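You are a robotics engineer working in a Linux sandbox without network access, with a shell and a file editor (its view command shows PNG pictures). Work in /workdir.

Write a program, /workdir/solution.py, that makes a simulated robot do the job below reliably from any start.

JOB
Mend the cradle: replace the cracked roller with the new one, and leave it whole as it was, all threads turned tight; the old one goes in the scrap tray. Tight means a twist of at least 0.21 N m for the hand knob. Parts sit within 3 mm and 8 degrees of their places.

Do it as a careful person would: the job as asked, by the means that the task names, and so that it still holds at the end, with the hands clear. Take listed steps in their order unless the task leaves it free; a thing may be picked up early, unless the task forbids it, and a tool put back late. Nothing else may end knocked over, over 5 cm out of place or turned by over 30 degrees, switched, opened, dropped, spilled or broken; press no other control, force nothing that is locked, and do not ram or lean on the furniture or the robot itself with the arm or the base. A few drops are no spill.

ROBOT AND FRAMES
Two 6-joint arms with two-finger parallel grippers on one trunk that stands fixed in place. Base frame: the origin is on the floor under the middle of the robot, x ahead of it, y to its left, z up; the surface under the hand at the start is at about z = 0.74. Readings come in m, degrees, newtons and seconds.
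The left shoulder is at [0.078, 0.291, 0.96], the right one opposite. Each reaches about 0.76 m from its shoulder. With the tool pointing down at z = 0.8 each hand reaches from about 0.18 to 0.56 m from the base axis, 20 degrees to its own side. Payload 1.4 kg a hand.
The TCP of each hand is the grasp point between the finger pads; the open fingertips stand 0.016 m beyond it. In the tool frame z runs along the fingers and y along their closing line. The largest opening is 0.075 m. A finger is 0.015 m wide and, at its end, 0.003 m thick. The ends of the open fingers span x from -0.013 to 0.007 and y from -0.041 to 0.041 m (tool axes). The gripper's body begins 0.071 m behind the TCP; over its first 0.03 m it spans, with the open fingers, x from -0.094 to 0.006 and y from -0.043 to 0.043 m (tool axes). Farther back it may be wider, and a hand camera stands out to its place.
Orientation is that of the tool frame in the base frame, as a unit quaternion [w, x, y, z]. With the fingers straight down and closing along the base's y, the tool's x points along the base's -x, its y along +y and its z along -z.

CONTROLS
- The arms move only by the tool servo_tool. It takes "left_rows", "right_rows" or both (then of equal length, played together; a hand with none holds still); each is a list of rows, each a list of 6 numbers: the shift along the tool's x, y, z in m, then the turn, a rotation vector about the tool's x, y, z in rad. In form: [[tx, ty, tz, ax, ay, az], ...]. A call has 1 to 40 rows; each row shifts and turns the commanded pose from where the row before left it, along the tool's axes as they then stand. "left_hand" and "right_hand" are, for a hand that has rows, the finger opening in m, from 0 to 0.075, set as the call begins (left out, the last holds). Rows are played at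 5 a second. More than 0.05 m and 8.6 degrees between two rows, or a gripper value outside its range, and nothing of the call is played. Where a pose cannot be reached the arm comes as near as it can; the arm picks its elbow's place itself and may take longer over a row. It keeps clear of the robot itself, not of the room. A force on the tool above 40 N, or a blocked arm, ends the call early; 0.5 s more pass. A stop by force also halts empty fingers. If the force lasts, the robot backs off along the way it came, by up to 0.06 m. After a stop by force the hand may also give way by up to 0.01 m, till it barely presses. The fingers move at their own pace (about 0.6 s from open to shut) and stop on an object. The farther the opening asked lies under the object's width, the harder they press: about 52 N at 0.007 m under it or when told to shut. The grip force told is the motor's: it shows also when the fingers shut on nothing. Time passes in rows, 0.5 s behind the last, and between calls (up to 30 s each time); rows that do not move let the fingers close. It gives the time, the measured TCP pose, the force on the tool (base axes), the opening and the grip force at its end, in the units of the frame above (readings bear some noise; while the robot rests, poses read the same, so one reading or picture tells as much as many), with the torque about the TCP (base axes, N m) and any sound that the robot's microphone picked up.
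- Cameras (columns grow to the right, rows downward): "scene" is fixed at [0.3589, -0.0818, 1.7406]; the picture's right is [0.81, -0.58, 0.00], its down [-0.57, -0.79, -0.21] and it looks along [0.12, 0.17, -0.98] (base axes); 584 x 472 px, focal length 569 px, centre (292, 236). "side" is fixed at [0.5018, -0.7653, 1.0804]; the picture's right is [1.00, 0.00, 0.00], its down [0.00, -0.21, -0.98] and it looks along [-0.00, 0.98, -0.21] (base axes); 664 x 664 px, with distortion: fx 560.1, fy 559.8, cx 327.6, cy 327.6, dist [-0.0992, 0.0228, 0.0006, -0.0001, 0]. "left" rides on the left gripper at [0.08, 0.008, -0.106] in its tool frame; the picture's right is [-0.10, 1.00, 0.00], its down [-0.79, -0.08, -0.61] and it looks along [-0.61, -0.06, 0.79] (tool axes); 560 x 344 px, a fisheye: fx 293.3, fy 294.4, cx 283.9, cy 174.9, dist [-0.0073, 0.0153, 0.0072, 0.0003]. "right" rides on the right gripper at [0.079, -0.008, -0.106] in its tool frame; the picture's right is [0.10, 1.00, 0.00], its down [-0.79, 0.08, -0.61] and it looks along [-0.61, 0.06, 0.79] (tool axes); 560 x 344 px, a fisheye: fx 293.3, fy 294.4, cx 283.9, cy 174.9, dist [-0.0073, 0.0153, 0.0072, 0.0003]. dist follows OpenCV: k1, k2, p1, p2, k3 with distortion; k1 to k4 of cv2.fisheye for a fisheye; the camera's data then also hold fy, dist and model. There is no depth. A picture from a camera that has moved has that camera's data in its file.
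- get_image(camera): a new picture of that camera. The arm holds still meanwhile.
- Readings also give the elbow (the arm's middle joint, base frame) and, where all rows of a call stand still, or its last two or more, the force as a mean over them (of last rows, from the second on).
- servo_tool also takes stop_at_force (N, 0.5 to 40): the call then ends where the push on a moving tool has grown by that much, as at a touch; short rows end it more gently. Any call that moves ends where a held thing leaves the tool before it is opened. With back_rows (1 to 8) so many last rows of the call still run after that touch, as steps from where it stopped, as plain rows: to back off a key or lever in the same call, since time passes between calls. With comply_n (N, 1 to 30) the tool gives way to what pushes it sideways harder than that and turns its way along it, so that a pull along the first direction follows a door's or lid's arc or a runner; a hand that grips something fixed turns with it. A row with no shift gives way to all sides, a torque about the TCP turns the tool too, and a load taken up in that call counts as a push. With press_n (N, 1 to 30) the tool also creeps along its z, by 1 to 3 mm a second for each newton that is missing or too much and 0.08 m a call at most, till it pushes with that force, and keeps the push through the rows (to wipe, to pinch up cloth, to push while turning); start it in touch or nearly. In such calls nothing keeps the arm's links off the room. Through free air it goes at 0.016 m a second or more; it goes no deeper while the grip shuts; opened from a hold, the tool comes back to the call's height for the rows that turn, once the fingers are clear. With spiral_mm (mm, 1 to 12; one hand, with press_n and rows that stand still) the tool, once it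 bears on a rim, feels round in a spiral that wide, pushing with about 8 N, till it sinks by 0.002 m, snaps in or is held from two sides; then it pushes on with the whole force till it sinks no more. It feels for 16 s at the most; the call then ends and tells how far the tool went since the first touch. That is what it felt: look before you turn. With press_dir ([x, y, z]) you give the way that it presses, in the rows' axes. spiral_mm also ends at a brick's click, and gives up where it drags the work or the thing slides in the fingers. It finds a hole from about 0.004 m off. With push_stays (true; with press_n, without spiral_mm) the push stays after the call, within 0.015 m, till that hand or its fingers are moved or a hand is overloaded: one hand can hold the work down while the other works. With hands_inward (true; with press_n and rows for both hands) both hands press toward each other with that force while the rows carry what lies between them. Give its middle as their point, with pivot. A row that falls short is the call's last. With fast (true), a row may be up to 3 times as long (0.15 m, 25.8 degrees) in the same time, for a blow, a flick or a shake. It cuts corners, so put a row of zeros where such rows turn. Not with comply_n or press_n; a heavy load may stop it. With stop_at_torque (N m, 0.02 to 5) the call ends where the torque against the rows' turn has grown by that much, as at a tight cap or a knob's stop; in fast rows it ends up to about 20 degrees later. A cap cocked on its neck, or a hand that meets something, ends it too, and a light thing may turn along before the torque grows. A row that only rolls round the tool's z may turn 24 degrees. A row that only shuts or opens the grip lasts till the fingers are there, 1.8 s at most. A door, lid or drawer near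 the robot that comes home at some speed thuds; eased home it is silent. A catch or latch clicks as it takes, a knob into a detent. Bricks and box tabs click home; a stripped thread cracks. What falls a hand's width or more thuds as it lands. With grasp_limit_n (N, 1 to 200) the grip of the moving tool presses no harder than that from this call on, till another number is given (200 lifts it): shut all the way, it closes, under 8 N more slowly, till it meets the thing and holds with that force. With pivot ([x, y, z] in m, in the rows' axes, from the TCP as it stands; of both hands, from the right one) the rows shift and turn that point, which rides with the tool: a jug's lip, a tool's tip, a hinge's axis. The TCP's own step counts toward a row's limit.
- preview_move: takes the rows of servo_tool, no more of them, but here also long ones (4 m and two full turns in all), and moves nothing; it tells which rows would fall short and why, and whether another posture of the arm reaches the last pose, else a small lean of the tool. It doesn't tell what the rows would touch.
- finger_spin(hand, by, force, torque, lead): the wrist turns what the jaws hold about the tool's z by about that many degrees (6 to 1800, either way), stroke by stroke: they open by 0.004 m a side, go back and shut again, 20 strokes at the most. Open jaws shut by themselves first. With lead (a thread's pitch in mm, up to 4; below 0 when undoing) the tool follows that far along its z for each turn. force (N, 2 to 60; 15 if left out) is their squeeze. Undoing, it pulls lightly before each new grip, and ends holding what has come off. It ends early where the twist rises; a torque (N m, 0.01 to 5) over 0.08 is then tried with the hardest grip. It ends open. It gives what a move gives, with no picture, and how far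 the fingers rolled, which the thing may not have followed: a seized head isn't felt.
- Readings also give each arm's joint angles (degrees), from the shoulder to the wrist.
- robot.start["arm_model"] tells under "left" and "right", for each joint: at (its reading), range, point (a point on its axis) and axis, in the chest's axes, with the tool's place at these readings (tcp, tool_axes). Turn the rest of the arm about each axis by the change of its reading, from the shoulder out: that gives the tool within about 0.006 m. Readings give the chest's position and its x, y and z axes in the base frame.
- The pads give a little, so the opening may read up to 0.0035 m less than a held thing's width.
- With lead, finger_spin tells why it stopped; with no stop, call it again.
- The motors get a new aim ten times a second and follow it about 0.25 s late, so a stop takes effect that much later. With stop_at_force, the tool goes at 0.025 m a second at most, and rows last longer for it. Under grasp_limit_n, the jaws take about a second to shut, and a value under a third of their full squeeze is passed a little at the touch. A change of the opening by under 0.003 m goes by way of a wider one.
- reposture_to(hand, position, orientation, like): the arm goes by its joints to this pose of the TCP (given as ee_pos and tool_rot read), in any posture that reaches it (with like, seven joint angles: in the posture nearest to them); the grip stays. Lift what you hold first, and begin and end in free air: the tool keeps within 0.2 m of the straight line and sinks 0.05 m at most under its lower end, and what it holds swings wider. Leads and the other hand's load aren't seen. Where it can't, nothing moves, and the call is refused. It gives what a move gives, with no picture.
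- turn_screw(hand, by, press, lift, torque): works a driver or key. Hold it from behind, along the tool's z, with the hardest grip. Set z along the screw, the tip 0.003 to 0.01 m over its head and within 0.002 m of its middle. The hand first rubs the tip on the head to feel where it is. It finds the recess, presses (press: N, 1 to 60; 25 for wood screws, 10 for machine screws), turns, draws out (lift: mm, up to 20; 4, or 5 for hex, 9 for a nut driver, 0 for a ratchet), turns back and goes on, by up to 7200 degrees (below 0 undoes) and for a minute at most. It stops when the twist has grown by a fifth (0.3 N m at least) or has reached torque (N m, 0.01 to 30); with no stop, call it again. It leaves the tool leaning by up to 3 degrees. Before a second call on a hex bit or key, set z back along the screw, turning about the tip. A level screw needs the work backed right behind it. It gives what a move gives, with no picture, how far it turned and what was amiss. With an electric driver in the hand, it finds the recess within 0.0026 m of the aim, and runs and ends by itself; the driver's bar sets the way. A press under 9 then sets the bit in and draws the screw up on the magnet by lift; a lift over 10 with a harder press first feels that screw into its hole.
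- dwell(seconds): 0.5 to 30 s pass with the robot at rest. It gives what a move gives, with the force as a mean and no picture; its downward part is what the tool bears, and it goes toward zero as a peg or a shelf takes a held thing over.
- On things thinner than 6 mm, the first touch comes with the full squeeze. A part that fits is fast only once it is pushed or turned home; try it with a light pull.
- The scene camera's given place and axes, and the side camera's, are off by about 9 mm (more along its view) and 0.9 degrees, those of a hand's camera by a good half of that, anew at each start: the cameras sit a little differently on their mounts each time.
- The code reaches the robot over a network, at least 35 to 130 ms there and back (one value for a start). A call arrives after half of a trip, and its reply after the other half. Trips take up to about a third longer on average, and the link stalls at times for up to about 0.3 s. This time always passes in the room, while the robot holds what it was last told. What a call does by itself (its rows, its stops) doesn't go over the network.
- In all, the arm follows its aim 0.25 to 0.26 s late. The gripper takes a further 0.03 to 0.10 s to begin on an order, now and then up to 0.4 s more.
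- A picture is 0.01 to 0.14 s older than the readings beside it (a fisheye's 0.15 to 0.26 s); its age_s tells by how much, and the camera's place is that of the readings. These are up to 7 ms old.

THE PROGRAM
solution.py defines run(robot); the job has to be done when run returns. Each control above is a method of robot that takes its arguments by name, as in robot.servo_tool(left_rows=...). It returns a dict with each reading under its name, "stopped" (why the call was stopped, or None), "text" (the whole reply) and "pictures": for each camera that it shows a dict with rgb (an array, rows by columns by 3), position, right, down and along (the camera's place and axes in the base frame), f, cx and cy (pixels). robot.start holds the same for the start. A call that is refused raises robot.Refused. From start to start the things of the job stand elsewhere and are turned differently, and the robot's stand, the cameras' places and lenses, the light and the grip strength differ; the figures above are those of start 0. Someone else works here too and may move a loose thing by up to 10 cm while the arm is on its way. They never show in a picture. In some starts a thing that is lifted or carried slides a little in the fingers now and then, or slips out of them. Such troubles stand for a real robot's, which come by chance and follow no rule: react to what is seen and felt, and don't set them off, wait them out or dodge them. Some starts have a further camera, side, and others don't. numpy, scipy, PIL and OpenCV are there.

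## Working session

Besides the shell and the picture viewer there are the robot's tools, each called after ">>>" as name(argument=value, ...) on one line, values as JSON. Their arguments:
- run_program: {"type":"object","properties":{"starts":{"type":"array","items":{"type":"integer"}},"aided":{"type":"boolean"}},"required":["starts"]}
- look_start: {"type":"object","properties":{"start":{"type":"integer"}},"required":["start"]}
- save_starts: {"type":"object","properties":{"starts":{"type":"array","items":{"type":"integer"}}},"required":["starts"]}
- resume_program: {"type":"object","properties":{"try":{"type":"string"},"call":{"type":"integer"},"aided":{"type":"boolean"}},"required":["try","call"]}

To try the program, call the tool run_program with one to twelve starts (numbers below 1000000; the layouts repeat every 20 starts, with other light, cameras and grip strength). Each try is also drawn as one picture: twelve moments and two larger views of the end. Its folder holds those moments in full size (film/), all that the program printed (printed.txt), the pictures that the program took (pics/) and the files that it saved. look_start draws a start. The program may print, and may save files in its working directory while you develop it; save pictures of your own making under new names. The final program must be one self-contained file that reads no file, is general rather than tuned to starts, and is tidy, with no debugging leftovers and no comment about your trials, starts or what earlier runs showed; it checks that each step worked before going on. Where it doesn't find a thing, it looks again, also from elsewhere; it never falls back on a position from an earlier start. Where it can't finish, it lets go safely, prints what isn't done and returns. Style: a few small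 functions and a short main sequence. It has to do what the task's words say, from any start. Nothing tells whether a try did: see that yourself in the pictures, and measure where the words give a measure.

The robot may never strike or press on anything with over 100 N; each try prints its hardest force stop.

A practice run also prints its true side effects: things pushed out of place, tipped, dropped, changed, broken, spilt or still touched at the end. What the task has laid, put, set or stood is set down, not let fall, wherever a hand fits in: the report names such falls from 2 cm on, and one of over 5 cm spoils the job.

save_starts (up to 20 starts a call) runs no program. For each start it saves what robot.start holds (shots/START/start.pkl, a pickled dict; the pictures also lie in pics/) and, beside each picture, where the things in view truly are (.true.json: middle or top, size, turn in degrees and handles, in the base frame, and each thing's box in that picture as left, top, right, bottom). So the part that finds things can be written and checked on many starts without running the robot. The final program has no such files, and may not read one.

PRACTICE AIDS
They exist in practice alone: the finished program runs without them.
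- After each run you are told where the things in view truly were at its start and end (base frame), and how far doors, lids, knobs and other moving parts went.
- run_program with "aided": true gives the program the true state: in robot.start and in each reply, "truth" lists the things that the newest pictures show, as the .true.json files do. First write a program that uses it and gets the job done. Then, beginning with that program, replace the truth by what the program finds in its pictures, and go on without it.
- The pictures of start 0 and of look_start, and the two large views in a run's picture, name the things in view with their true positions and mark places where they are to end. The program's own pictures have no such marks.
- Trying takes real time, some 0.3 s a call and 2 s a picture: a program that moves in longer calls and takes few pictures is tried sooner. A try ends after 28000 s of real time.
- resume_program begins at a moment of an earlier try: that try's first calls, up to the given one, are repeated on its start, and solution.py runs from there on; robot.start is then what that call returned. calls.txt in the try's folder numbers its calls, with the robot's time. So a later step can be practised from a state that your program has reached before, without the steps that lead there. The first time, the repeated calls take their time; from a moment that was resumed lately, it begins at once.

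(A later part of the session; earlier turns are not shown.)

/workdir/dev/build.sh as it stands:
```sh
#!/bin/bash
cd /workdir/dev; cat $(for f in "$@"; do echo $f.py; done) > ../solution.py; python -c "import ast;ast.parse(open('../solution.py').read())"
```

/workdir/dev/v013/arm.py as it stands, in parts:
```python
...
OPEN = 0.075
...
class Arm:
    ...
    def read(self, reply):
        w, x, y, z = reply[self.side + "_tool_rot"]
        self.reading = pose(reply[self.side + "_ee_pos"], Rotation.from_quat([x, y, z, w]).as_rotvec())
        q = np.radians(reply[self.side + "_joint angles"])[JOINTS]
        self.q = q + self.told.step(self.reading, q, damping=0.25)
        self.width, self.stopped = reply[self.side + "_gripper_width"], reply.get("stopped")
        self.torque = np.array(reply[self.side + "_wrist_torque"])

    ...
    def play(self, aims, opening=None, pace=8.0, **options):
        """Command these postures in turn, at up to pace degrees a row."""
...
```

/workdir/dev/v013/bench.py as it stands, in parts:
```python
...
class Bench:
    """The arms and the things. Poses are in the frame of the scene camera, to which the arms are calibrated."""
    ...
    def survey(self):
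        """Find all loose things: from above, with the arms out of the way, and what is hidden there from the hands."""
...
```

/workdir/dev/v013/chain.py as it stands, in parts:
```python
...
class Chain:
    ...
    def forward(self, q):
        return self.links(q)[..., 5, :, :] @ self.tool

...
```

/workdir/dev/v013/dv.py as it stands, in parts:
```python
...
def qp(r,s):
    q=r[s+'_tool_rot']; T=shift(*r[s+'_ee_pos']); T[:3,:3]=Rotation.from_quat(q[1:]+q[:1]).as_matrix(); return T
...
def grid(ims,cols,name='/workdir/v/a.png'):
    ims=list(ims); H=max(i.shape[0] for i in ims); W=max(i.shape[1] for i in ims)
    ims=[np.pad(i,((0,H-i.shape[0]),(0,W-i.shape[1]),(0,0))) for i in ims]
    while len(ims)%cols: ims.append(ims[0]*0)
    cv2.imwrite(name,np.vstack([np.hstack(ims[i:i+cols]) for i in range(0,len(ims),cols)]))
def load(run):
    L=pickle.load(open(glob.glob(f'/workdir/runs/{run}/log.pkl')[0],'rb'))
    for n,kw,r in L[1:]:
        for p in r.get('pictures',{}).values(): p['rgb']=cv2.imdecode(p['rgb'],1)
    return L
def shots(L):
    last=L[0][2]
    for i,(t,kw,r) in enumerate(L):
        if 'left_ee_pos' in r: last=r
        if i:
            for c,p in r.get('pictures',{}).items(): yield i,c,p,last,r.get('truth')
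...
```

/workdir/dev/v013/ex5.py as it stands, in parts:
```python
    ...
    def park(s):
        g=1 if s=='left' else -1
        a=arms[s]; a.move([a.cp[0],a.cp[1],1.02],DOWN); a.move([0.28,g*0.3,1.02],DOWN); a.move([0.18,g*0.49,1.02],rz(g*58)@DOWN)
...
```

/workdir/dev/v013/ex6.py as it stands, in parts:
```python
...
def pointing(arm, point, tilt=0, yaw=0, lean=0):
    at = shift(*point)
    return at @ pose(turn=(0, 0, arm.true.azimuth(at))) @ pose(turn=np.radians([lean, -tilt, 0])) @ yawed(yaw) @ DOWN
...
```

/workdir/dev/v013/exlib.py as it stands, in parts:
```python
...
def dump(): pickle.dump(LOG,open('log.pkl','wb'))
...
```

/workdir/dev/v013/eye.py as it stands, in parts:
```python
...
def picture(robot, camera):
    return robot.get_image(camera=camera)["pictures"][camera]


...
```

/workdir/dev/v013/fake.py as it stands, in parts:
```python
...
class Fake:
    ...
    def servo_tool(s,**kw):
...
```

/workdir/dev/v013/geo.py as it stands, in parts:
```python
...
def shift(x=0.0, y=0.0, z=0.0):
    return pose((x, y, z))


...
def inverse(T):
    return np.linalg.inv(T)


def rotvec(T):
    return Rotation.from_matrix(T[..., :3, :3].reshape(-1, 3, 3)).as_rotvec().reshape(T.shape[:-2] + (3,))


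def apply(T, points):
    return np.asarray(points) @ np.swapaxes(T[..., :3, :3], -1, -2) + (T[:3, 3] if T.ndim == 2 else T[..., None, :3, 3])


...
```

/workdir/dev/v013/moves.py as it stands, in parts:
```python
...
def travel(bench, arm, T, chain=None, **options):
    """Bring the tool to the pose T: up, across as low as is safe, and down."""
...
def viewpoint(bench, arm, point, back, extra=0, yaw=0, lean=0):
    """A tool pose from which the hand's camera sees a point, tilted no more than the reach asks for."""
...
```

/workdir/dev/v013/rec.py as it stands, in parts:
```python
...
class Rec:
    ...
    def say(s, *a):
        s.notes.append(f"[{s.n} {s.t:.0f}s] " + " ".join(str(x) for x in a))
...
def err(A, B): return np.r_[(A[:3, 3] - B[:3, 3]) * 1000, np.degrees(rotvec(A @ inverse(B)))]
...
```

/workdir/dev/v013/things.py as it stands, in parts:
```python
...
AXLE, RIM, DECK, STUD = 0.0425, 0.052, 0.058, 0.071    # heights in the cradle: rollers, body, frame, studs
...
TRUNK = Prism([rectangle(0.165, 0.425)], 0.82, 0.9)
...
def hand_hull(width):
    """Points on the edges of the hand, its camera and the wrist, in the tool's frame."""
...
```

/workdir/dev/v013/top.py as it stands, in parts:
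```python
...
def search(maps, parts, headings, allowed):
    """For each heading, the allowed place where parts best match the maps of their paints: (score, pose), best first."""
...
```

```bash
cd /workdir/dev; f(){ grep -v -E "land|sink|File|\^|~|^    [a-z]| cal |stroke |travel|arrived|pull|risen" ../runs/013_start$1/notes.txt | awk '!/ (look|hand) / || /TROUBLE|plan|take|laid/ || ($0 ~ / 0\.[0-6][0-9] [0-9]+ \[/)' | cut -c1-140 | awk '/TROUBLE/{c++} c<'$2 | tail -n +6; }; echo 7; f 7 1; echo 11; f 11 1; echo 17; f 17 9
```

```text
7
[15 35s]    plan put the keeper frame aside 4.5
[15 35s] STEP lay_new_roller_ready
[15 35s]    direct 1.8
[15 35s] STEP unscrew
[15 35s]    plan turn the hand knob 0.2
[15 35s]    strokes right 5 -125.0 55.0
[67 176s]    plan put the hand knob aside 1.2
[75 196s]    laid hand knob dz 0.9 | truth-me [15.  0.] yaw 33 foot 0.740 tilt 0
[75 196s] STEP unscrew
[75 196s]    plan turn the hand knob 0.0
[75 196s]    strokes right 0 -100.0 80.0
[126 334s]    plan put the hand knob aside 1.0
[134 346s]    laid hand knob dz 1.3 | truth-me [17.  2.] yaw -3 foot 0.740 tilt 0
[134 346s] STEP lift_frame_off
[134 346s]    plan put the keeper frame aside 4.2
[134 346s] take keeper frame right [  1.  -74.   30.5] tool z [ 0.  0. -1.] | truth-me [14. -1.] yaw -1 foot 0.792 tilt 0
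[142 362s]    width 0.008 | truth-me [12. -2.] yaw -1 foot 0.792 tilt 0
[146 369s]    lifted | truth-me [13. -3.] yaw -1 foot 0.820 tilt 0
[146 369s]    plan put the keeper frame aside 4.0
[154 383s]    laid keeper frame dz 4.1 | truth-me [21.  2.] yaw -1 foot 0.740 tilt 0
[154 383s] STEP scrap_old_roller
[154 383s]    plan carry the cracked roller to its place 1.3
[154 383s] take cracked roller right [-0.    3.04  5.47] tool z [ 0.25  0.04 -0.97] | truth-me [12. -1.] yaw -1 foot 0.752 tilt 15
[160 395s]    width 0.0303 | truth-me [14. -2.] yaw -1 foot 0.752 tilt 15
[164 402s]    hand cracked roller 0.61 57 [ 1.62 -0.08 -0.31 -0.01  1.09 -0.06]
[164 402s]    lifted | truth-me [15. -1.] yaw -1 foot 0.785 tilt 15
[164 402s]    plan put the cracked roller there 0.6
[172 416s]    laid cracked roller dz 3.8 | truth-me [20. -1.] yaw -1 foot 0.739 tilt 11
[172 416s] STEP put_back
[172 416s]    plan carry the new roller to its place 1.8
[172 416s] take new roller right [1.42 3.04 5.28] tool z [ 0.3  -0.19 -0.93] | truth-me [ 8. -6.] yaw -1 foot 0.740 tilt 0
[176 426s]    look new roller 0.00 98 [-0.  0.  0. -0. -0. -0.]
11
[28 66s] calib right 6 6.1 [-0.63 -1.52  1.08 -3.25 -0.36 -3.11] [ 7.93 -2.73  3.77]
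[28 66s]    plan put the keeper frame aside 3.7
[28 66s] STEP lay_new_roller_ready
[28 66s]    direct 1.7
[28 66s] STEP unscrew
[28 66s]    plan turn the hand knob 7.2
[28 66s]    strokes right 40 -10.0 50.0
[183 434s]    plan put the hand knob aside 2.7
[193 450s]    laid hand knob dz -2.9 | truth-me [ 1. -6.] yaw -26 foot 0.740 tilt 0
[193 450s] STEP unscrew
[193 450s]    plan turn the hand knob 0.0
[193 450s]    strokes left 0 -125.0 55.0
[248 604s]    plan put the hand knob aside 0.7
[256 621s]    laid hand knob dz -0.9 | truth-me [ 7. -2.] yaw 60 foot 0.740 tilt 0
[256 621s] STEP lift_frame_off
[256 621s]    plan put the keeper frame aside 3.7
[256 621s] take keeper frame left [  3.17 -74.    29.91] tool z [ 0.27 -0.05 -0.96] | truth-me [ 7. -6.] yaw 0 foot 0.792 tilt 0
[263 636s]    width 0.0078 | truth-me [ 6. -7.] yaw 0 foot 0.792 tilt 0
[268 646s]    lifted | truth-me [ 5. -7.] yaw -0 foot 0.820 tilt 1
[268 646s]    plan put the keeper frame aside 3.1
[278 666s]    laid keeper frame dz -2.8 | truth-me [16. -6.] yaw -0 foot 0.740 tilt 0
[278 666s] STEP scrap_old_roller
[278 666s]    plan carry the cracked roller to its place 1.7
[278 666s] take cracked roller right [-0.    4.29  4.83] tool z [ 0.08  0.42 -0.91] | truth-me [ 5. -6.] yaw 0 foot 0.752 tilt 15
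[286 691s]    width 0.0302 | truth-me [ 6. -7.] yaw -1 foot 0.752 tilt 15
[290 698s]    lifted | truth-me [ 6. -6.] yaw 0 foot 0.781 tilt 15
[290 698s]    plan put the cracked roller there 0.9
[299 713s]    laid cracked roller dz 1.8 | truth-me [12. -8.] yaw -0 foot 0.739 tilt 11
[299 713s] STEP put_back
[299 713s]    plan carry the new roller to its place 1.7
[299 713s] take new roller right [-0.    4.29  4.83] tool z [ 0.42 -0.05 -0.91] | truth-me [-0. -7.] yaw -1 foot 0.739 tilt 3
[307 732s]    width 0.0306 | truth-me [ 3. -1.] yaw -0 foot 0.740 tilt 3
[311 739s]    lifted | truth-me [ 2. -3.] yaw -1 foot 0.774 tilt 2
[311 739s]    plan put the new roller there 0.9
[322 761s]    above [-0.69 -0.43 19.28 -0.03  0.23 -0.02] true [ 1.2 -0.8 18.5] yaw 0 tilt 1
[325 764s]    down 0 [8.59 9.45] true [ 0.2 -1.   7.5] yaw -1 tilt 1
[328 770s]    down 0.004 [3.14 4.74] true [ 0.2 -1.   2.5] yaw -1 tilt 1
[331 775s]    put [ 0.2 -1.  -0.5] yaw -1 tilt 4
[331 775s] STEP put_back
[331 775s]    plan carry the keeper frame to its place 1.1
[331 775s] take keeper frame left [  3.17 -74.    29.91] tool z [ 0.19  0.2  -0.96] | truth-me [16. -6.] yaw -0 foot 0.740 tilt 0
[338 792s]    width 0.0076 | truth-me [17. -6.] yaw -0 foot 0.740 tilt 0
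[342 799s]    lifted | truth-me [16. -4.] yaw -1 foot 0.770 tilt 1
[342 799s]    plan put the keeper frame there 0.5
[351 823s]    above [-0.88  0.01 25.8  -0.05 -0.01 -0.01] true [ 2.   0.4 25. ] yaw 0 tilt 0
[357 828s]    down 0 [1.11 3.33] true [1.  0.2 2. ] yaw 0 tilt 1
[360 832s]    put [1.  0.2 0. ] yaw 0 tilt 0
[360 832s] STEP screw_on
[360 832s]    plan turn the hand knob 0.0
[360 832s]    strokes left 0 -125.0 55.0
[360 832s]    plan reach the hand knob 0.1
[360 832s] take hand knob left [-1.   0.  21.5] tool z [ 0.  0. -1.] | truth-me [ 7. -2.] yaw 60 foot 0.740 tilt 0
[366 845s]    width 0.0295 | truth-me [ 6. -2.] yaw 61 foot 0.740 tilt 0
[369 849s]    lifted | truth-me [ 6. -2.] yaw 61 foot 0.774 tilt 0
[376 864s]    above [-0.01  0.01 18.14 -0.08 -0.04 -0.09] true [ 1.  -0.4 18. ] yaw -53 tilt 0
[379 866s]    down 0 [12.43 12.47] true [ 1.9 -0.2 13. ] yaw -53 tilt 1
[382 872s]    down 0.004 [6.85 6.72] true [-0.  -0.6  7. ] yaw -52 tilt 0
17
[28 67s] calib right 6 7.8 [-1.69  0.58 -1.64 -0.32 -0.98  2.64] [11.03 -6.65  1.2 ]
[28 67s]    plan put the keeper frame aside 4.8
[28 67s] STEP lay_new_roller_ready
[28 67s]    direct 1.8
[28 67s] STEP unscrew
[28 67s]    plan turn the hand knob 2.0
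[28 67s]    strokes right 30 -40.0 80.0
[95 255s]    plan put the hand knob aside 2.6
[103 268s]    laid hand knob dz -0.5 | truth-me [-1. -1.] yaw 66 foot 0.740 tilt 0
[103 268s] STEP unscrew
[103 268s]    plan turn the hand knob 0.2
[103 268s]    strokes right 5 -60.0 120.0
[155 405s]    plan put the hand knob aside 1.0
[163 419s]    laid hand knob dz 2.6 | truth-me [ 8. -0.] yaw -7 foot 0.740 tilt 0
[163 419s] STEP lift_frame_off
[163 419s]    plan put the keeper frame aside 4.8
[163 419s] take keeper frame left [  5.09 -74.    28.75] tool z [ 0.42 -0.33 -0.85] | truth-me [ 3. -2.] yaw -0 foot 0.792 tilt 0
[172 445s]    width 0.0078 | truth-me [ 2. -2.] yaw -0 foot 0.792 tilt 0
[177 455s]    lifted | truth-me [-1.  1.] yaw -0 foot 0.821 tilt 1
[177 455s]    plan put the keeper frame aside 3.8
[187 478s]    laid keeper frame dz -1.9 | truth-me [  4. -11.] yaw -1 foot 0.740 tilt 0
[187 478s] STEP scrap_old_roller
[187 478s]    plan carry the cracked roller to its place 12.4
[187 478s] take cracked roller left [  1.25 -22.29   4.66] tool z [-0.09 -0.48 -0.88] | truth-me [ 2. -1.] yaw -0 foot 0.752 tilt 15
[193 496s]    width 0.0358 | truth-me [ 7. -3.] yaw -1 foot 0.750 tilt 23
[197 503s]    hand cracked roller 0.59 90 [ 0.4   0.15 -2.4   0.17 -0.01  0.15]
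[197 503s]    lifted | truth-me [ 4. -4.] yaw -1 foot 0.783 tilt 22
[197 503s]    plan put the cracked roller there 8.0
[199 512s]    hand cracked roller 0.23 62 [ -0.7    0.5    0.88   0.43 -28.17   0.51]
[205 519s]    laid cracked roller dz 82.8 | truth-me [ -4. -31.] yaw 41 foot 0.730 tilt 36
[205 519s] STEP put_back
[205 519s]    plan carry the new roller to its place 1.7
[205 519s] take new roller right [-0.    4.29  4.83] tool z [ 0.33  0.27 -0.91] | truth-me [-2. -2.] yaw -0 foot 0.740 tilt 1
[212 541s]    width 0.0308 | truth-me [ 0. -5.] yaw -1 foot 0.740 tilt 1
[216 549s]    lifted | truth-me [-2. -5.] yaw -0 foot 0.778 tilt 1
[216 549s]    plan put the new roller there 0.9
[225 564s]    above [ 0.06 -0.58 20.28 -0.06  0.03 -0.08] true [-0.1 -1.4 19.5] yaw -1 tilt 1
[231 569s]    down 0 [0.22 1.29] true [-0.1 -1.4 -0.5] yaw -1 tilt 1
[234 573s]    put [-0.1 -1.4 -0.5] yaw -1 tilt 1
[234 573s] STEP put_back
[234 573s]    plan carry the keeper frame to its place 2.1
[234 573s] take keeper frame left [  5.09 -74.    28.75] tool z [ 0.37  0.37 -0.85] | truth-me [  4. -11.] yaw -1 foot 0.740 tilt 0
[246 599s]    width 0.0075 | truth-me [ 7. -9.] yaw -1 foot 0.740 tilt 0
[251 607s]    lifted | truth-me [ 6. -9.] yaw -1 foot 0.776 tilt 0
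[251 607s]    plan put the keeper frame there 1.1
[271 659s]    above [-5.26  2.78 18.89  0.36  1.    0.26] true [11.5  1.6 19. ] yaw 1 tilt 0
[273 660s]    hand keeper frame 0.63 277 [ 4.98 -0.14 -1.41  0.27  2.88  0.33]
[273 660s]    down 0 [ 9.75 22.54] true [10.8  1.  19. ] yaw 1 tilt 0
[276 669s]    hand keeper frame 0.62 277 [-0.05  0.1  -0.46  0.18  0.26 -0.21]
[276 669s]    down 0.004 [11.14 22.82] true [10.   0.4 20. ] yaw 1 tilt 0
[291 707s]    above [-5.35  1.31 19.61  0.34  0.69 -0.14] true [10.1  1.8 19. ] yaw 0 tilt 1
[293 708s]    hand keeper frame 0.64 285 [-7.19 -1.16  4.17 -2.32 -0.39  1.1 ]
[293 708s]    down 0 [15.55 16.2 ] true [ 8.7  1.9 19. ] yaw 0 tilt 1
[296 717s]    hand keeper frame 0.56 281 [ 0.19 -0.58 -1.24 -1.03  0.18  0.55]
[296 717s]    down 0.004 [15.61 14.52] true [ 7.5  3.5 20. ] yaw 0 tilt 0
[298 722s]    hand keeper frame 0.59 291 [-3.53 -1.3   1.49 -2.26 -0.07  1.41]
[305 739s]    hand keeper frame 0.60 275 [ 9.34 -0.08 -6.94 -0.42 -0.29  0.27]
[311 754s]    above [-11.02   5.63  14.62   1.19   1.75  -0.18] true [16.4  0.4 22. ] yaw -1 tilt 7
[313 755s]    hand keeper frame 0.63 272 [ 0.02 -0.   -0.14 -0.17 -0.02  0.08]
[313 755s]    down 0 [11.05 17.32] true [15.   0.6 21. ] yaw -1 tilt 6
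[316 764s]    hand keeper frame 0.59 270 [ 0.18  0.05 -0.36 -0.06 -0.11 -0.01]
[316 764s]    down 0.004 [ 8.7  12.23] true [16.2 -1.  17. ] yaw -1 tilt 6
[318 769s]    hand keeper frame 0.63 273 [-0.09  0.05  0.04 -0.02  0.08 -0.09]
[325 784s]    hand keeper frame 0.61 267 [-1.86  0.3  -5.   -1.35  0.12  1.04]
[331 799s]    above [-9.95  6.15 16.39  1.04  1.61 -0.15] true [15.   0.6 20. ] yaw -1 tilt 8
[333 800s]    hand keeper frame 0.59 267 [ 1.9  -0.46  3.86  0.87 -0.54 -0.74]
[333 800s]    down 0 [10.62 15.21] true [15.   0.6 19. ] yaw -1 tilt 8
[336 809s]    hand keeper frame 0.50 264 [ 0.58  0.55 -3.55 -0.86 -0.06 -0.38]
[336 809s]    down 0.004 [11.96 13.95] true [14.7 -2.3 18. ] yaw -1 tilt 8
[338 813s]    hand keeper frame 0.58 271 [-0.45 -0.51  3.56  0.99  0.2   0.17]
[345 829s]    hand keeper frame 0.56 271 [-0.11 -0.15  0.47  0.05 -0.01  0.14]
[351 845s]    above [-11.33   5.41  13.96   0.79   1.95  -0.01] true [16.4  0.4 21. ] yaw -1 tilt 7
[353 846s]    hand keeper frame 0.57 272 [-0.04  0.03  0.72  0.2   0.36 -0.02]
[353 846s]    down 0 [ 8.62 15.97] true [15.   0.6 19. ] yaw -1 tilt 7
[356 855s]    hand keeper frame 0.58 271 [-0.4  -0.02  0.24  0.15  0.04 -0.03]
[356 855s]    down 0.004 [ 8.18 12.36] true [14.8 -0.8 17. ] yaw -1 tilt 7
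[357 860s] TROUBLE the keeper frame does not go into its place
[357 860s] STEP put_back
[358 862s]    plan put the keeper frame aside 3.8
[366 878s]    laid keeper frame dz 19.4 | truth-me [  4. -15.] yaw -1 foot 0.740 tilt 0
[368 882s]    find cradle 0.03 0.87 0.85 671 | truth-me [ 1. -1.] yaw -0 foot 0.740 tilt 0
[368 882s]    find scrap tray 0.03 0.35 0.81 120 | truth-me [ 5. -0.] yaw 0 foot 0.740 tilt 0
[368 882s]    find cracked roller 0.03 0.46 0.42 91 | truth-me [ 4. -4.] yaw -11 foot 0.730 tilt 36
[368 882s]    find keeper frame 0.03 0.35 0.81 522 | truth-me [ 7. -2.] yaw -1 foot 0.740 tilt 0
[368 882s]    find cracked roller 0.4 0.46 0.42 91 | truth-me [ 4. -4.] yaw -11 foot 0.730 tilt 36
[370 889s]    find cracked roller 0.4 0.34 0.23 81 | truth-me [ -1. 370.] yaw -52 foot 0.730 tilt 36
[372 893s]    find cracked roller 0.4 0.14 0.00 27 | truth-me [-276. -166.] yaw 29 foot 0.730 tilt 36
[375 903s]    find cracked roller 0.4 0.32 0.21 100 | truth-me [  9. -32.] yaw -2 foot 0.730 tilt 36
[378 913s]    find cracked roller 0.4 0.12 0.00 26 | truth-me [-276. -166.] yaw 29 foot 0.730 tilt 36
[381 924s]    find cracked roller 0.4 0.14 0.00 17 | truth-me [-188.  158.] yaw 17 foot 0.730 tilt 36
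[384 938s]    find cracked roller 0.4 0.13 0.10 26 | truth-me [-333.   66.] yaw 23 foot 0.730 tilt 36
[386 945s]    find cracked roller 0.4 0.11 0.00 0 | truth-me [-192.  154.] yaw 17 foot 0.730 tilt 36
[389 953s]    find cracked roller 0.4 0.21 0.00 51 | truth-me [-312.  106.] yaw -67 foot 0.730 tilt 36
[392 962s]    find cracked roller 0.4 0.11 0.00 0 | truth-me [-192.  154.] yaw 17 foot 0.730 tilt 36
[394 966s]    find cracked roller 0.4 0.11 0.00 0 | truth-me [-192.  154.] yaw 17 foot 0.730 tilt 36
[397 976s]    find cracked roller 0.4 0.17 0.00 28 | truth-me [-360.  146.] yaw -61 foot 0.730 tilt 36
[399 980s]    find cracked roller 0.4 0.13 0.10 13 | truth-me [-225.  293.] yaw -73 foot 0.730 tilt 36
[401 983s]    find cracked roller 0.4 0.11 0.00 0 | truth-me [-192.  154.] yaw 17 foot 0.730 tilt 36
[403 987s]    find cracked roller 0.4 0.11 0.00 0 | truth-me [-192.  154.] yaw 17 foot 0.730 tilt 36
[405 991s]    find cracked roller 0.4 0.11 0.00 0 | truth-me [-192.  154.] yaw 17 foot 0.730 tilt 36
[405 991s] TROUBLE the cracked roller is nowhere to be seen
[405 991s] STEP put_back
[408 996s]    find cradle 0.03 0.88 0.84 673 | truth-me [ 1. -1.] yaw -0 foot 0.740 tilt 0
[408 996s]    find scrap tray 0.03 0.33 0.86 121 | truth-me [ 5. -0.] yaw -1 foot 0.740 tilt 0
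[408 996s]    find cracked roller 0.03 0.45 0.37 91 | truth-me [ 4. -3.] yaw -11 foot 0.730 tilt 36
[408 996s]    find keeper frame 0.03 0.35 0.81 522 | truth-me [ 7. -3.] yaw -1 foot 0.740 tilt 0
[408 996s]    find cracked roller 0.4 0.45 0.37 91 | truth-me [ 4. -3.] yaw -11 foot 0.730 tilt 36
[410 1004s]    find cracked roller 0.4 0.33 0.21 85 | truth-me [ -6. 370.] yaw -47 foot 0.730 tilt 36
[412 1008s]    find cracked roller 0.4 0.14 0.00 27 | truth-me [-276. -166.] yaw 29 foot 0.730 tilt 36
[415 1018s]    find cracked roller 0.4 0.31 0.17 100 | truth-me [ 11. -31.] yaw -6 foot 0.730 tilt 36
[418 1027s]    find cracked roller 0.4 0.11 0.00 24 | truth-me [-276. -166.] yaw 29 foot 0.730 tilt 36
[421 1038s]    find cracked roller 0.4 0.14 0.00 16 | truth-me [-184.  158.] yaw 23 foot 0.730 tilt 36
[424 1052s]    find cracked roller 0.4 0.13 0.12 24 | truth-me [-333.   69.] yaw 17 foot 0.730 tilt 36
[426 1059s]    find cracked roller 0.4 0.11 0.00 0 | truth-me [-192.  150.] yaw 23 foot 0.730 tilt 36
[429 1067s]    find cracked roller 0.4 0.21 0.00 51 | truth-me [-312.  106.] yaw -67 foot 0.730 tilt 36
[432 1076s]    find cracked roller 0.4 0.11 0.00 0 | truth-me [-192.  150.] yaw 23 foot 0.730 tilt 36
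[434 1080s]    find cracked roller 0.4 0.11 0.00 0 | truth-me [-192.  150.] yaw 23 foot 0.730 tilt 36
[437 1090s]    find cracked roller 0.4 0.17 0.00 27 | truth-me [-360.  146.] yaw -61 foot 0.730 tilt 36
[439 1094s]    find cracked roller 0.4 0.13 0.10 11 | truth-me [-225.  292.] yaw -74 foot 0.730 tilt 36
[441 1097s]    find cracked roller 0.4 0.11 0.00 0 | truth-me [-192.  150.] yaw 23 foot 0.730 tilt 36
[443 1101s]    find cracked roller 0.4 0.11 0.00 0 | truth-me [-192.  150.] yaw 23 foot 0.730 tilt 36
[445 1105s]    find cracked roller 0.4 0.11 0.00 0 | truth-me [-192.  150.] yaw 23 foot 0.730 tilt 36
[445 1105s] TROUBLE the cracked roller is nowhere to be seen
[445 1105s] STEP put_back
[448 1110s]    find cradle 0.03 0.87 0.85 672 | truth-me [ 1. -1.] yaw -0 foot 0.740 tilt 0
[448 1110s]    find scrap tray 0.03 0.34 0.86 120 | truth-me [ 5. -0.] yaw -0 foot 0.740 tilt 0
[448 1110s]    find cracked roller 0.03 0.45 0.40 92 | truth-me [ 5. -3.] yaw -11 foot 0.730 tilt 36
[448 1110s]    find keeper frame 0.03 0.35 0.80 522 | truth-me [ 7. -3.] yaw -1 foot 0.740 tilt 0
[448 1110s]    find cracked roller 0.4 0.45 0.40 92 | truth-me [ 5. -3.] yaw -11 foot 0.730 tilt 36
[450 1118s]    find cracked roller 0.4 0.37 0.27 82 | truth-me [-12. 377.] yaw -69 foot 0.730 tilt 36
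[452 1122s]    find cracked roller 0.4 0.14 0.00 27 | truth-me [-276. -166.] yaw 29 foot 0.730 tilt 36
[455 1132s]    find cracked roller 0.4 0.34 0.21 98 | truth-me [  8. -35.] yaw -1 foot 0.730 tilt 36
[458 1142s]    find cracked roller 0.4 0.11 0.00 0 | truth-me [-188.  158.] yaw 23 foot 0.730 tilt 36
[461 1153s]    find cracked roller 0.4 0.13 0.03 18 | truth-me [-185.  162.] yaw 18 foot 0.730 tilt 36
[464 1166s]    find cracked roller 0.4 0.13 0.12 24 | truth-me [-341.   76.] yaw 17 foot 0.730 tilt 36
[466 1174s]    find cracked roller 0.4 0.11 0.00 0 | truth-me [-188.  158.] yaw 23 foot 0.730 tilt 36
[469 1181s]    find cracked roller 0.4 0.21 0.00 50 | truth-me [-312.  106.] yaw -67 foot 0.730 tilt 36
[472 1190s]    find cracked roller 0.4 0.11 0.00 0 | truth-me [-188.  158.] yaw 23 foot 0.730 tilt 36
[474 1194s]    find cracked roller 0.4 0.11 0.00 0 | truth-me [-188.  158.] yaw 23 foot 0.730 tilt 36
[477 1204s]    find cracked roller 0.4 0.17 0.00 27 | truth-me [-360.  146.] yaw -61 foot 0.730 tilt 36
[479 1208s]    find cracked roller 0.4 0.13 0.12 13 | truth-me [-225.  293.] yaw -73 foot 0.730 tilt 36
[481 1211s]    find cracked roller 0.4 0.11 0.00 0 | truth-me [-188.  158.] yaw 23 foot 0.730 tilt 36
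[483 1215s]    find cracked roller 0.4 0.11 0.00 0 | truth-me [-188.  158.] yaw 23 foot 0.730 tilt 36
[485 1219s]    find cracked roller 0.4 0.11 0.00 0 | truth-me [-188.  158.] yaw 23 foot 0.730 tilt 36
[485 1219s] TROUBLE the cracked roller is nowhere to be seen
[485 1219s] STEP put_back
[488 1225s]    find cradle 0.03 0.88 0.85 673 | truth-me [ 1. -1.] yaw -0 foot 0.740 tilt 0
[488 1225s]    find scrap tray 0.03 0.35 0.82 120 | truth-me [ 5. -0.] yaw 0 foot 0.740 tilt 0
[488 1225s]    find cracked roller 0.03 0.45 0.41 92 | truth-me [ 5. -3.] yaw -11 foot 0.730 tilt 36
[488 1225s]    find keeper frame 0.03 0.35 0.80 522 | truth-me [ 7. -3.] yaw -1 foot 0.740 tilt 0
[488 1225s]    find cracked roller 0.4 0.45 0.41 92 | truth-me [ 5. -3.] yaw -11 foot 0.730 tilt 36
[490 1233s]    find cracked roller 0.4 0.35 0.26 85 | truth-me [  0. 369.] yaw -47 foot 0.730 tilt 36
[492 1236s]    find cracked roller 0.4 0.14 0.00 27 | truth-me [-276. -166.] yaw 29 foot 0.730 tilt 36
[495 1246s]    find cracked roller 0.4 0.33 0.21 100 | truth-me [ 11. -27.] yaw -7 foot 0.730 tilt 36
[498 1256s]    find cracked roller 0.4 0.11 0.00 0 | truth-me [-192.  150.] yaw 23 foot 0.730 tilt 36
[501 1267s]    find cracked roller 0.4 0.14 0.00 15 | truth-me [-180.  162.] yaw 23 foot 0.730 tilt 36
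[504 1281s]    find cracked roller 0.4 0.13 0.12 26 | truth-me [-340.   75.] yaw 17 foot 0.730 tilt 36
[506 1288s]    find cracked roller 0.4 0.11 0.00 0 | truth-me [-192.  150.] yaw 23 foot 0.730 tilt 36
[509 1295s]    find cracked roller 0.4 0.21 0.00 51 | truth-me [-312.  106.] yaw -67 foot 0.730 tilt 36
[512 1304s]    find cracked roller 0.4 0.11 0.00 0 | truth-me [-192.  150.] yaw 23 foot 0.730 tilt 36
[514 1308s]    find cracked roller 0.4 0.11 0.00 0 | truth-me [-192.  150.] yaw 23 foot 0.730 tilt 36
[517 1318s]    find cracked roller 0.4 0.17 0.00 29 | truth-me [-360.  146.] yaw -61 foot 0.730 tilt 36
[519 1322s]    find cracked roller 0.4 0.13 0.12 14 | truth-me [-229.  297.] yaw -73 foot 0.730 tilt 36
[521 1325s]    find cracked roller 0.4 0.11 0.00 0 | truth-me [-192.  150.] yaw 23 foot 0.730 tilt 36
[523 1329s]    find cracked roller 0.4 0.11 0.00 0 | truth-me [-192.  150.] yaw 23 foot 0.730 tilt 36
[525 1333s]    find cracked roller 0.4 0.11 0.00 0 | truth-me [-192.  150.] yaw 23 foot 0.730 tilt 36
[525 1333s] TROUBLE the cracked roller is nowhere to be seen
[525 1333s] Traceback (most recent call last):
<run_path>.Trouble: the cracked roller is nowhere to be seen
```

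```bash
cd /workdir/dev; cat > ex10.py <<'E'
def job(robot):
    bench = Bench(robot); bench.survey(); arm = bench.arms[0]; cradle = bench.cradle.at
    for x, *way in ((0, 0.13, 5, 0, 0), (0, 0.1, 0, 0, -15), (0.06, 0.11, 0, 45, 0), (-0.05, 0.08, 10, 70, 0), (0, 0.1, 25, 0, 15), (-0.05, 0.09, 10, -70, 0)):
        T = viewpoint(bench, arm, apply(cradle, [x, 0, DECK]), *way)
        if T is None: continue
        travel(bench, arm, T); picture(robot, "left"); picture(robot, "left"); robot.dwell(seconds=0.5); picture(robot, "left"); robot.dwell(seconds=2); picture(robot, "left")
    travel(bench, arm, shift(0.38, 0.25, 0.98) @ pointing(0))
    def dither():
        A = arm.aim; out = []
        for s in (1, -1):
            arm.play([A + s * 0.08, A, A, A]); out.append(arm.q - A)
        say("dither", np.degrees(np.mean(out, 0)), np.degrees(out[0] - out[1]) / 2)
    dither(); dither()
    T = arm.told.forward(arm.aim); x, y, z, w = Rotation.from_matrix(T[:3, :3]).as_quat()
    r = robot.servo_tool(left_rows=[[0.01, 0.005, 0, 0.05, 0.05, 0.05]])
    r = robot.reposture_to(hand="left", position=T[:3, 3].tolist(), orientation=[w, x, y, z], like=r["left_joint angles"]); say(r["text"].split("truth")[0][:900])
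    arm.read(r); say("after", err(arm.reading, T)); dither(); dither()
    first = True; P = []
    for arm in bench.arms:
        if arm.side == "right":
            travel(bench, arm, shift(0.38, -0.1, 0.98) @ pointing(0))
        C = arm.told.forward(arm.aim)
        for z, y, towards, tilt in product((0.77, 0.86, 0.98), (0.2, 0.0, 0.42) if arm.side == "left" else (0.2,), (0, -70, 70), (0, -18, 25)):
            poses = np.array([C, shift(0.38, y, 0.98) @ pointing(towards, tilt)] + [shift(x, y, z) @ pointing(towards, tilt) for x in np.arange(0.38, 0.05, -0.01)])
            steps = inverse(poses[:-1]) @ poses[1:]
            try: r = robot.preview_move(**{arm.side + "_rows": np.c_[steps[:, :3, 3], rotvec(steps)].tolist()})
            except robot.Refused as e: say("refused", e); continue
            if first: say(list(r), r["text"][:1500]); first = False
            P.append((arm.side, z, y, towards, tilt, poses, r["text"]))
        park(bench, arm)
    pickle.dump(P, open("probes.pkl", "wb"))
E
./build.sh head geo chain arm shapes fitting things top eye bench plans moves knobs ex10 rec
```

```text
(no output)
```

>>> run_program(starts=[2], aided=true)

```text
start 2: the program ran to its end; ended at 104 s after 167 calls; force stops 0; side effects: none; picture: runs/014_start2/film.png
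truly, at the start (base frame, m): roller cradle middle [0.443, -0.042, 0.775], turned -1.0 degrees; roller middle [0.387, -0.041, 0.782], turned -1.0 degrees; roller middle [0.742, -0.207, 0.767], turned -145.0 degrees; roller middle [0.499, -0.043, 0.782], turned -1.0 degrees; keeper frame middle [0.443, -0.042, 0.807], turned -1.0 degrees; hand knob middle [0.341, -0.04, 0.806], turned -1.0 degrees; hand knob middle [0.545, -0.044, 0.806], turned -1.0 degrees; cracked roller middle [0.443, -0.042, 0.782], turned -1.0 degrees; turn scrap top [0.301, 0.195, 0.744], turned -51.0 degrees; scrap tray middle [0.301, 0.195, 0.757], turned -51.0 degrees; roller leaflet middle [0.674, 0.199, 0.873], turned -34.0 degrees
truly, at the end (base frame, m): roller cradle middle [0.443, -0.042, 0.775], turned -1.0 degrees; roller middle [0.387, -0.041, 0.782], turned -1.0 degrees; roller middle [0.742, -0.207, 0.767], turned -145.0 degrees; roller middle [0.499, -0.043, 0.782], turned -1.0 degrees; keeper frame middle [0.443, -0.042, 0.807], turned -1.0 degrees; hand knob middle [0.341, -0.04, 0.806], turned -1.0 degrees; hand knob middle [0.545, -0.044, 0.806], turned -1.0 degrees; cracked roller middle [0.443, -0.042, 0.782], turned -1.0 degrees; turn scrap top [0.301, 0.195, 0.744], turned -51.0 degrees
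```

```bash
cd /workdir/dev; grep -v -E "find|travel|^left_|^right_|^chest" ../runs/014_start2/notes.txt | cut -c1-700 | head -30; cat > u8.py <<'E'
exec(open('/workdir/dev/dv.py').read())
L=load('014_start2'); seq=[]
for i,(n,kw,r) in enumerate(L[:50]):
    if n=='get_image' and kw['camera']=='left': seq.append((i,r['pictures']['left']))
for k in range(0,len(seq),4):
    ref=seq[k+3][1]; g=lambda p:cv2.cvtColor(p['rgb'],cv2.COLOR_RGB2GRAY)[10:130,150:400].astype(np.float32)
    print([ (i,np.array(cv2.phaseCorrelate(g(ref),g(p),cv2.createHanningWindow((250,120),cv2.CV_32F))[0]).round(1).tolist(),((np.array(p['position'])-ref['position'])*1000).round(1).tolist()) for i,p in seq[k:k+3]])
E
python u8.py
```

```text
[48 68s] dither [-0.13  0.49 -0.07  0.13 -0.   -0.23] [0.4  0.95 1.   1.41 0.91 0.73]
[50 72s] dither [-0.05  0.59 -0.41 -0.03  0.06 -0.12] [0.23 1.05 0.85 1.1  0.94 0.73]
[52 74s] time_s: 73.9
[52 74s] after [-1.21  1.42  5.25 -1.13 -0.06 -0.69]
[54 77s] dither [ 0.06  0.48 -0.28  0.15 -0.04 -0.17] [0.27 0.92 1.15 1.21 0.93 0.7 ]
[56 81s] dither [-0.01  0.21  0.27 -0.08 -0.03 -0.09] [0.39 1.08 0.91 1.25 0.94 0.7 ]
[57 81s] ['stopped', 'text', 'left hand would fall short', 'truth', 'pictures'] left hand would fall short: row 22, 23, 24, 25, 26, 27, 28, 29, 30, 31, 32, 33, 34 (row 22: the arm would meet the robot's body; short by 0.004 m and 0.0 degrees; no clear posture reaches the last pose from here)
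[(5, [-0.3, -2.8], [0.0, 0.0, 0.4]), (6, [-0.3, -2.6], [0.0, 0.0, 0.2]), (8, [0.0, -0.5], [0.0, 0.0, 0.2])]
[(12, [-0.4, -22.1], [0.3, 0.0, 1.3]), (13, [-1.5, -25.9], [0.4, -0.1, 1.1]), (15, [-0.1, 0.1], [0.1, 0.0, -0.1])]
[(19, [49.3, 27.2], [-0.7, 0.6, 2.1]), (20, [53.1, 30.7], [-0.7, 0.6, 0.0]), (22, [14.9, 16.4], [-1.0, 0.7, -2.0])]
[(26, [-1.1, -0.2], [-0.1, -0.1, 1.3]), (27, [-1.3, -0.3], [-0.1, -0.1, 0.8]), (29, [-0.2, -0.1], [0.0, 0.1, 0.2])]
[(33, [0.3, 0.3], [0.1, -0.3, 1.0]), (34, [0.4, 0.1], [0.1, -0.4, 0.8]), (36, [0.4, -0.9], [0.0, -0.3, 0.3])]
[(40, [-5.4, 2.9], [-0.3, 0.0, 0.6]), (41, [-3.8, 2.0], [-0.2, -0.2, 0.5]), (43, [0.6, 0.1], [-0.1, -0.2, 0.4])]
```

```bash
cd /workdir/dev; cat > u9.py <<'E'
exec(open('/workdir/dev/dv.py').read())
L=load('014_start2')
ims=[]
for i in (12,13,15,17,19,20,22,24):
    p=L[i][2]['pictures']['left']; print(i,p.get('age_s'),L[i][2]['text'][:150].replace('\n',' '),L[i][2].get('taken'))
    ims.append(cv2.putText(cv2.resize(p['rgb'][...,::-1],None,fx=.75,fy=.75),str(i),(5,15),0,.6,(0,0,255),2))
grid(ims,4)
for i in (11,14,16,18,21,23): r=L[i][2]; print(i,L[i][0],r['time_s'],r['left_joint angles'],r['left_ee_pos'],r['left_wrist_force'])
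print(np.array(L[18][1]['left_rows'])*[1e3,1e3,1e3,57.3,57.3,57.3])
E
python u9.py
```

```text
12 0.229 taken 
13 0.22 taken 
15 0.229 taken 
17 0.252 taken 
19 0.23 taken 
20 0.243 taken 
22 0.219 taken 
24 0.242 taken 
11 servo_tool 25.4 [33.0, 63.2, 0.0, 28.8, 81.1, 73.8, -7.2] [0.4466, 0.0, 0.892] [5.1, -3.9, 1.2]
14 dwell 26.6 [33.0, 63.2, 0.0, 29.3, 80.8, 73.7, -7.2] [0.4463, 0.0002, 0.89] [5.0, -3.0, 0.4]
16 dwell 29.3 [33.0, 63.1, 0.0, 29.3, 80.8, 73.7, -7.2] [0.4462, 0.0003, 0.8902] [4.1, -2.9, 0.7]
18 servo_tool 32.6 [41.1, 54.5, 0.0, 39.4, 69.1, 91.4, -42.0] [0.4749, -0.0183, 0.9173] [-0.8, 0.3, -0.2]
21 dwell 33.9 [41.1, 54.2, 0.0, 40.8, 68.0, 91.4, -42.0] [0.4752, -0.0183, 0.9143] [-4.4, 3.6, -1.5]
23 dwell 36.5 [41.2, 54.2, 0.0, 40.2, 68.0, 91.4, -42.0] [0.4765, -0.0197, 0.9166] [-4.5, 3.0, -1.8]
[[ 14.2    5.85  22.23  -1.71   5.    -2.69]
 [ -5.63  -5.61 -22.16  -0.32  -1.96  -0.18]
 [  0.    -0.    -0.    -0.     0.     0.  ]
 [ -4.64   1.32  -0.86  -2.41  -0.9    6.79]
 [ -5.09   1.7   -1.43  -2.47  -0.73   6.74]
 [ -5.49   2.14  -2.01  -2.52  -0.57   6.68]
 [ -5.82   2.64  -2.59  -2.56  -0.39   6.61]
 [ -6.07   3.19  -3.17  -2.58  -0.21   6.55]
 [ -6.24   3.78  -3.76  -2.59  -0.03   6.48]
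 [ -6.31   4.4   -4.33  -2.59   0.16   6.4 ]
 [  0.    -0.     0.    -0.    -0.     0.  ]
 [  2.1   -2.47  10.56   0.     0.    -0.  ]
 [  0.    -0.    -0.    -0.     0.    -0.  ]]
```

View /workdir/v/a.png

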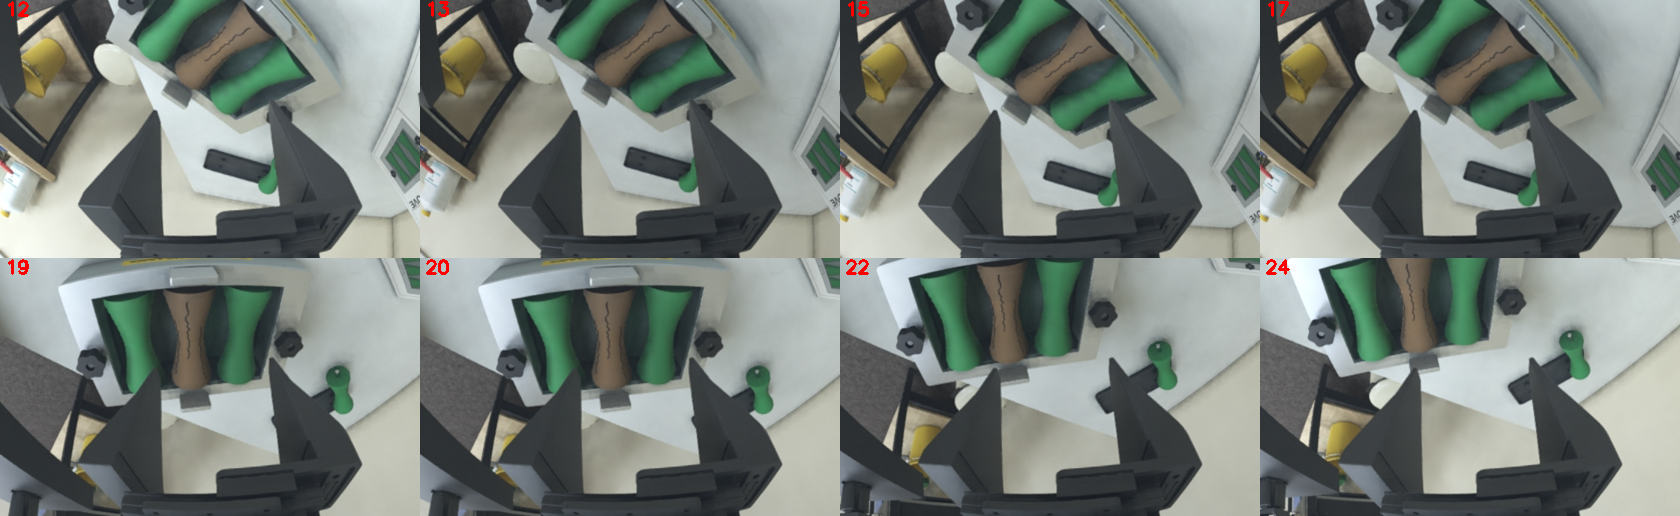

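```bash
cd /workdir/dev; cat > u10.py <<'E'
exec(open('/workdir/dev/dv.py').read())
import re
out=[]
for f in sorted(glob.glob('/workdir/runs/013_start*/log.pkl')):
    L=pickle.load(open(f,'rb')); notes=open(f.replace('log.pkl','notes.txt')).read()
    def cam(p):
        T=shift(*p['position']); T[:3,:3]=Rotation.from_matrix(np.c_[p['right'],p['down'],p['along']]).as_matrix(); return T
    M={s:inverse(cam(L[0][2]['pictures'][s]))@qp(L[0][2],s) for s in('left','right')}
    for i,(n,kw,r) in enumerate(L):
        if n=='get_image' and kw['camera']!='scene' and L[i-1][0]=='servo_tool':
            s=kw['camera']; rows=np.array(L[i-1][1].get(s+'_rows',[[0]*6]))
            e=err(cam(r['pictures'][s])@M[s],qp(L[i-1][2],s)); m=re.search(r'\[%d \d+s\]\s+look cradle (\S+) (\d+) \[(.*?)\]'%i,notes)
            landed=re.search(r'\[%d \d+s\]\s+land'%(i-1),notes)
            if m and float(m[1])>.7 and int(m[2])>100: out.append((bool(landed),L[i-1][2][s+'_joint angles'][3],np.linalg.norm(e[:3]),np.linalg.norm(np.array(m[3].split(),float)[:3])))
out=np.array(out)
for landed in(0,1):
    for lo,hi in((0,50),(50,65),(65,80),(80,180)):
        a=out[(out[:,0]==landed)&(out[:,1]>=lo)&(out[:,1]<hi)]
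        if len(a): print(landed,lo,hi,len(a),'drift',np.percentile(a[:,2],[50,90,100]),'look',np.percentile(a[:,3],[50,90,100]))
P=pickle.load(open('/workdir/runs/014_start2/probes.pkl','rb')); hull=hand_hull(OPEN)
for side,z,y,tw,tilt,poses,text in P:
    m=re.search(r'short: row ([\d, ]+) \(row \d+: ([^;]*)',text)
    if not m: print(side,z,y,tw,tilt,'free'); continue
    rows=[int(x) for x in m[1].split(',')]; k=rows[0]
    if 'body' not in m[2] or k<3: continue
    T=poses[k-1]; pts=apply(T,hull); b=TRUNK.box; gap=np.maximum(b[0]-pts,pts-b[1]).max(-1)
    print(side,z,y,tw,tilt,'last ok x %.2f'%T[0,3],'gap %.0f'%(gap.min()*1000),'min x point',pts[np.argmin(pts[:,0])]*1000)
E
python u10.py
```

```text
0 0 50 23 drift [1.21 1.45 1.68] look [1.12 3.56 7.25]
0 50 65 18 drift [0.9 2.3 4. ] look [3.54 6.29 6.69]
0 65 80 35 drift [0.54 0.88 1.13] look [2.2  4.41 5.53]
0 80 180 22 drift [0.74 1.27 1.63] look [1.27 3.13 7.29]
1 0 50 13 drift [1.15 1.68 1.71] look [1.24 2.43 5.2 ]
1 50 65 12 drift [0.65 1.74 1.79] look [1.57 3.31 3.6 ]
1 65 80 26 drift [0.47 1.14 1.29] look [1.51 3.5  5.03]
1 80 180 19 drift [0.51 1.26 1.6 ] look [0.99 1.85 4.91]
left 0.77 0.2 0 0 last ok x 0.19 gap -35 min x point [ 92. 200. 888.]
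left 0.77 0.2 0 25 last ok x 0.31 gap 6 min x point [171.31 200.   835.53]
left 0.77 0.2 -70 0 last ok x 0.23 gap -4 min x point [161.27 185.63 826.  ]
left 0.77 0.2 -70 25 last ok x 0.24 gap -8 min x point [157.14 224.46 856.4 ]
left 0.77 0.2 70 0 last ok x 0.23 gap -4 min x point [161.27 214.37 826.  ]
left 0.77 0.2 70 -18 last ok x 0.22 gap -6 min x point [157.36 231.09 826.35]
left 0.77 0.2 70 25 last ok x 0.24 gap -8 min x point [157.14 175.54 856.4 ]
left 0.77 0.0 0 25 last ok x 0.31 gap 6 min x point [171.31   0.   835.53]
left 0.77 0.0 -70 25 last ok x 0.24 gap -8 min x point [157.14  24.46 856.4 ]
left 0.77 0.42 0 0 last ok x 0.17 gap -25 min x point [ 72. 420. 888.]
left 0.77 0.42 0 25 last ok x 0.31 gap 6 min x point [171.31 420.   835.53]
left 0.77 0.42 -70 0 last ok x 0.23 gap -4 min x point [161.27 405.63 826.  ]
left 0.77 0.42 -70 -18 last ok x 0.22 gap -6 min x point [157.36 388.91 826.35]
left 0.77 0.42 -70 25 last ok x 0.24 gap 2 min x point [157.14 444.46 856.4 ]
left 0.77 0.42 70 0 last ok x 0.22 gap 1 min x point [151.27 434.37 826.  ]
left 0.77 0.42 70 25 last ok x 0.24 gap -8 min x point [157.14 395.54 856.4 ]
left 0.86 0.2 0 0 last ok x 0.17 gap -4 min x point [ 72. 200. 978.]
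left 0.86 0.2 0 25 last ok x 0.17 gap -13 min x point [ 31.31 200.   925.53]
left 0.86 0.2 -70 0 last ok x 0.21 gap -5 min x point [141.27 185.63 916.  ]
left 0.86 0.2 -70 25 last ok x 0.21 gap -8 min x point [127.14 224.46 946.4 ]
left 0.86 0.2 70 0 last ok x 0.21 gap -5 min x point [141.27 214.37 916.  ]
left 0.86 0.2 70 -18 last ok x 0.21 gap -2 min x point [147.36 231.09 916.35]
left 0.86 0.2 70 25 last ok x 0.21 gap -8 min x point [127.14 175.54 946.4 ]
left 0.86 0.0 0 25 last ok x 0.17 gap -13 min x point [ 31.31   0.   925.53]
left 0.86 0.0 -70 25 last ok x 0.21 gap -8 min x point [127.14  24.46 946.4 ]
left 0.86 0.42 0 0 last ok x 0.17 gap -4 min x point [ 72. 420. 978.]
left 0.86 0.42 0 25 last ok x 0.17 gap -13 min x point [ 31.31 420.   925.53]
left 0.86 0.42 -70 0 last ok x 0.21 gap -5 min x point [141.27 405.63 916.  ]
left 0.86 0.42 -70 -18 last ok x 0.21 gap -2 min x point [147.36 388.91 916.35]
left 0.86 0.42 70 0 last ok x 0.21 gap 2 min x point [141.27 434.37 916.  ]
left 0.86 0.42 70 25 last ok x 0.21 gap -5 min x point [127.14 395.54 946.4 ]
left 0.98 0.2 0 0 last ok x 0.10 gap 64 min x point [   2.  200. 1098.]
left 0.98 0.2 -70 0 free
left 0.98 0.2 -70 25 last ok x 0.11 gap 63 min x point [  27.14  224.46 1066.4 ]
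left 0.98 0.2 70 -18 last ok x 0.14 gap 63 min x point [  77.36  231.09 1036.35]
left 0.98 0.0 0 25 last ok x 0.13 gap 63 min x point [  -8.69    0.   1045.53]
left 0.98 0.0 -70 25 free
left 0.98 0.42 0 0 free
left 0.98 0.42 -70 -18 last ok x 0.13 gap 63 min x point [  67.36  388.91 1036.35]
left 0.98 0.42 70 0 free
left 0.98 0.42 70 25 free
```

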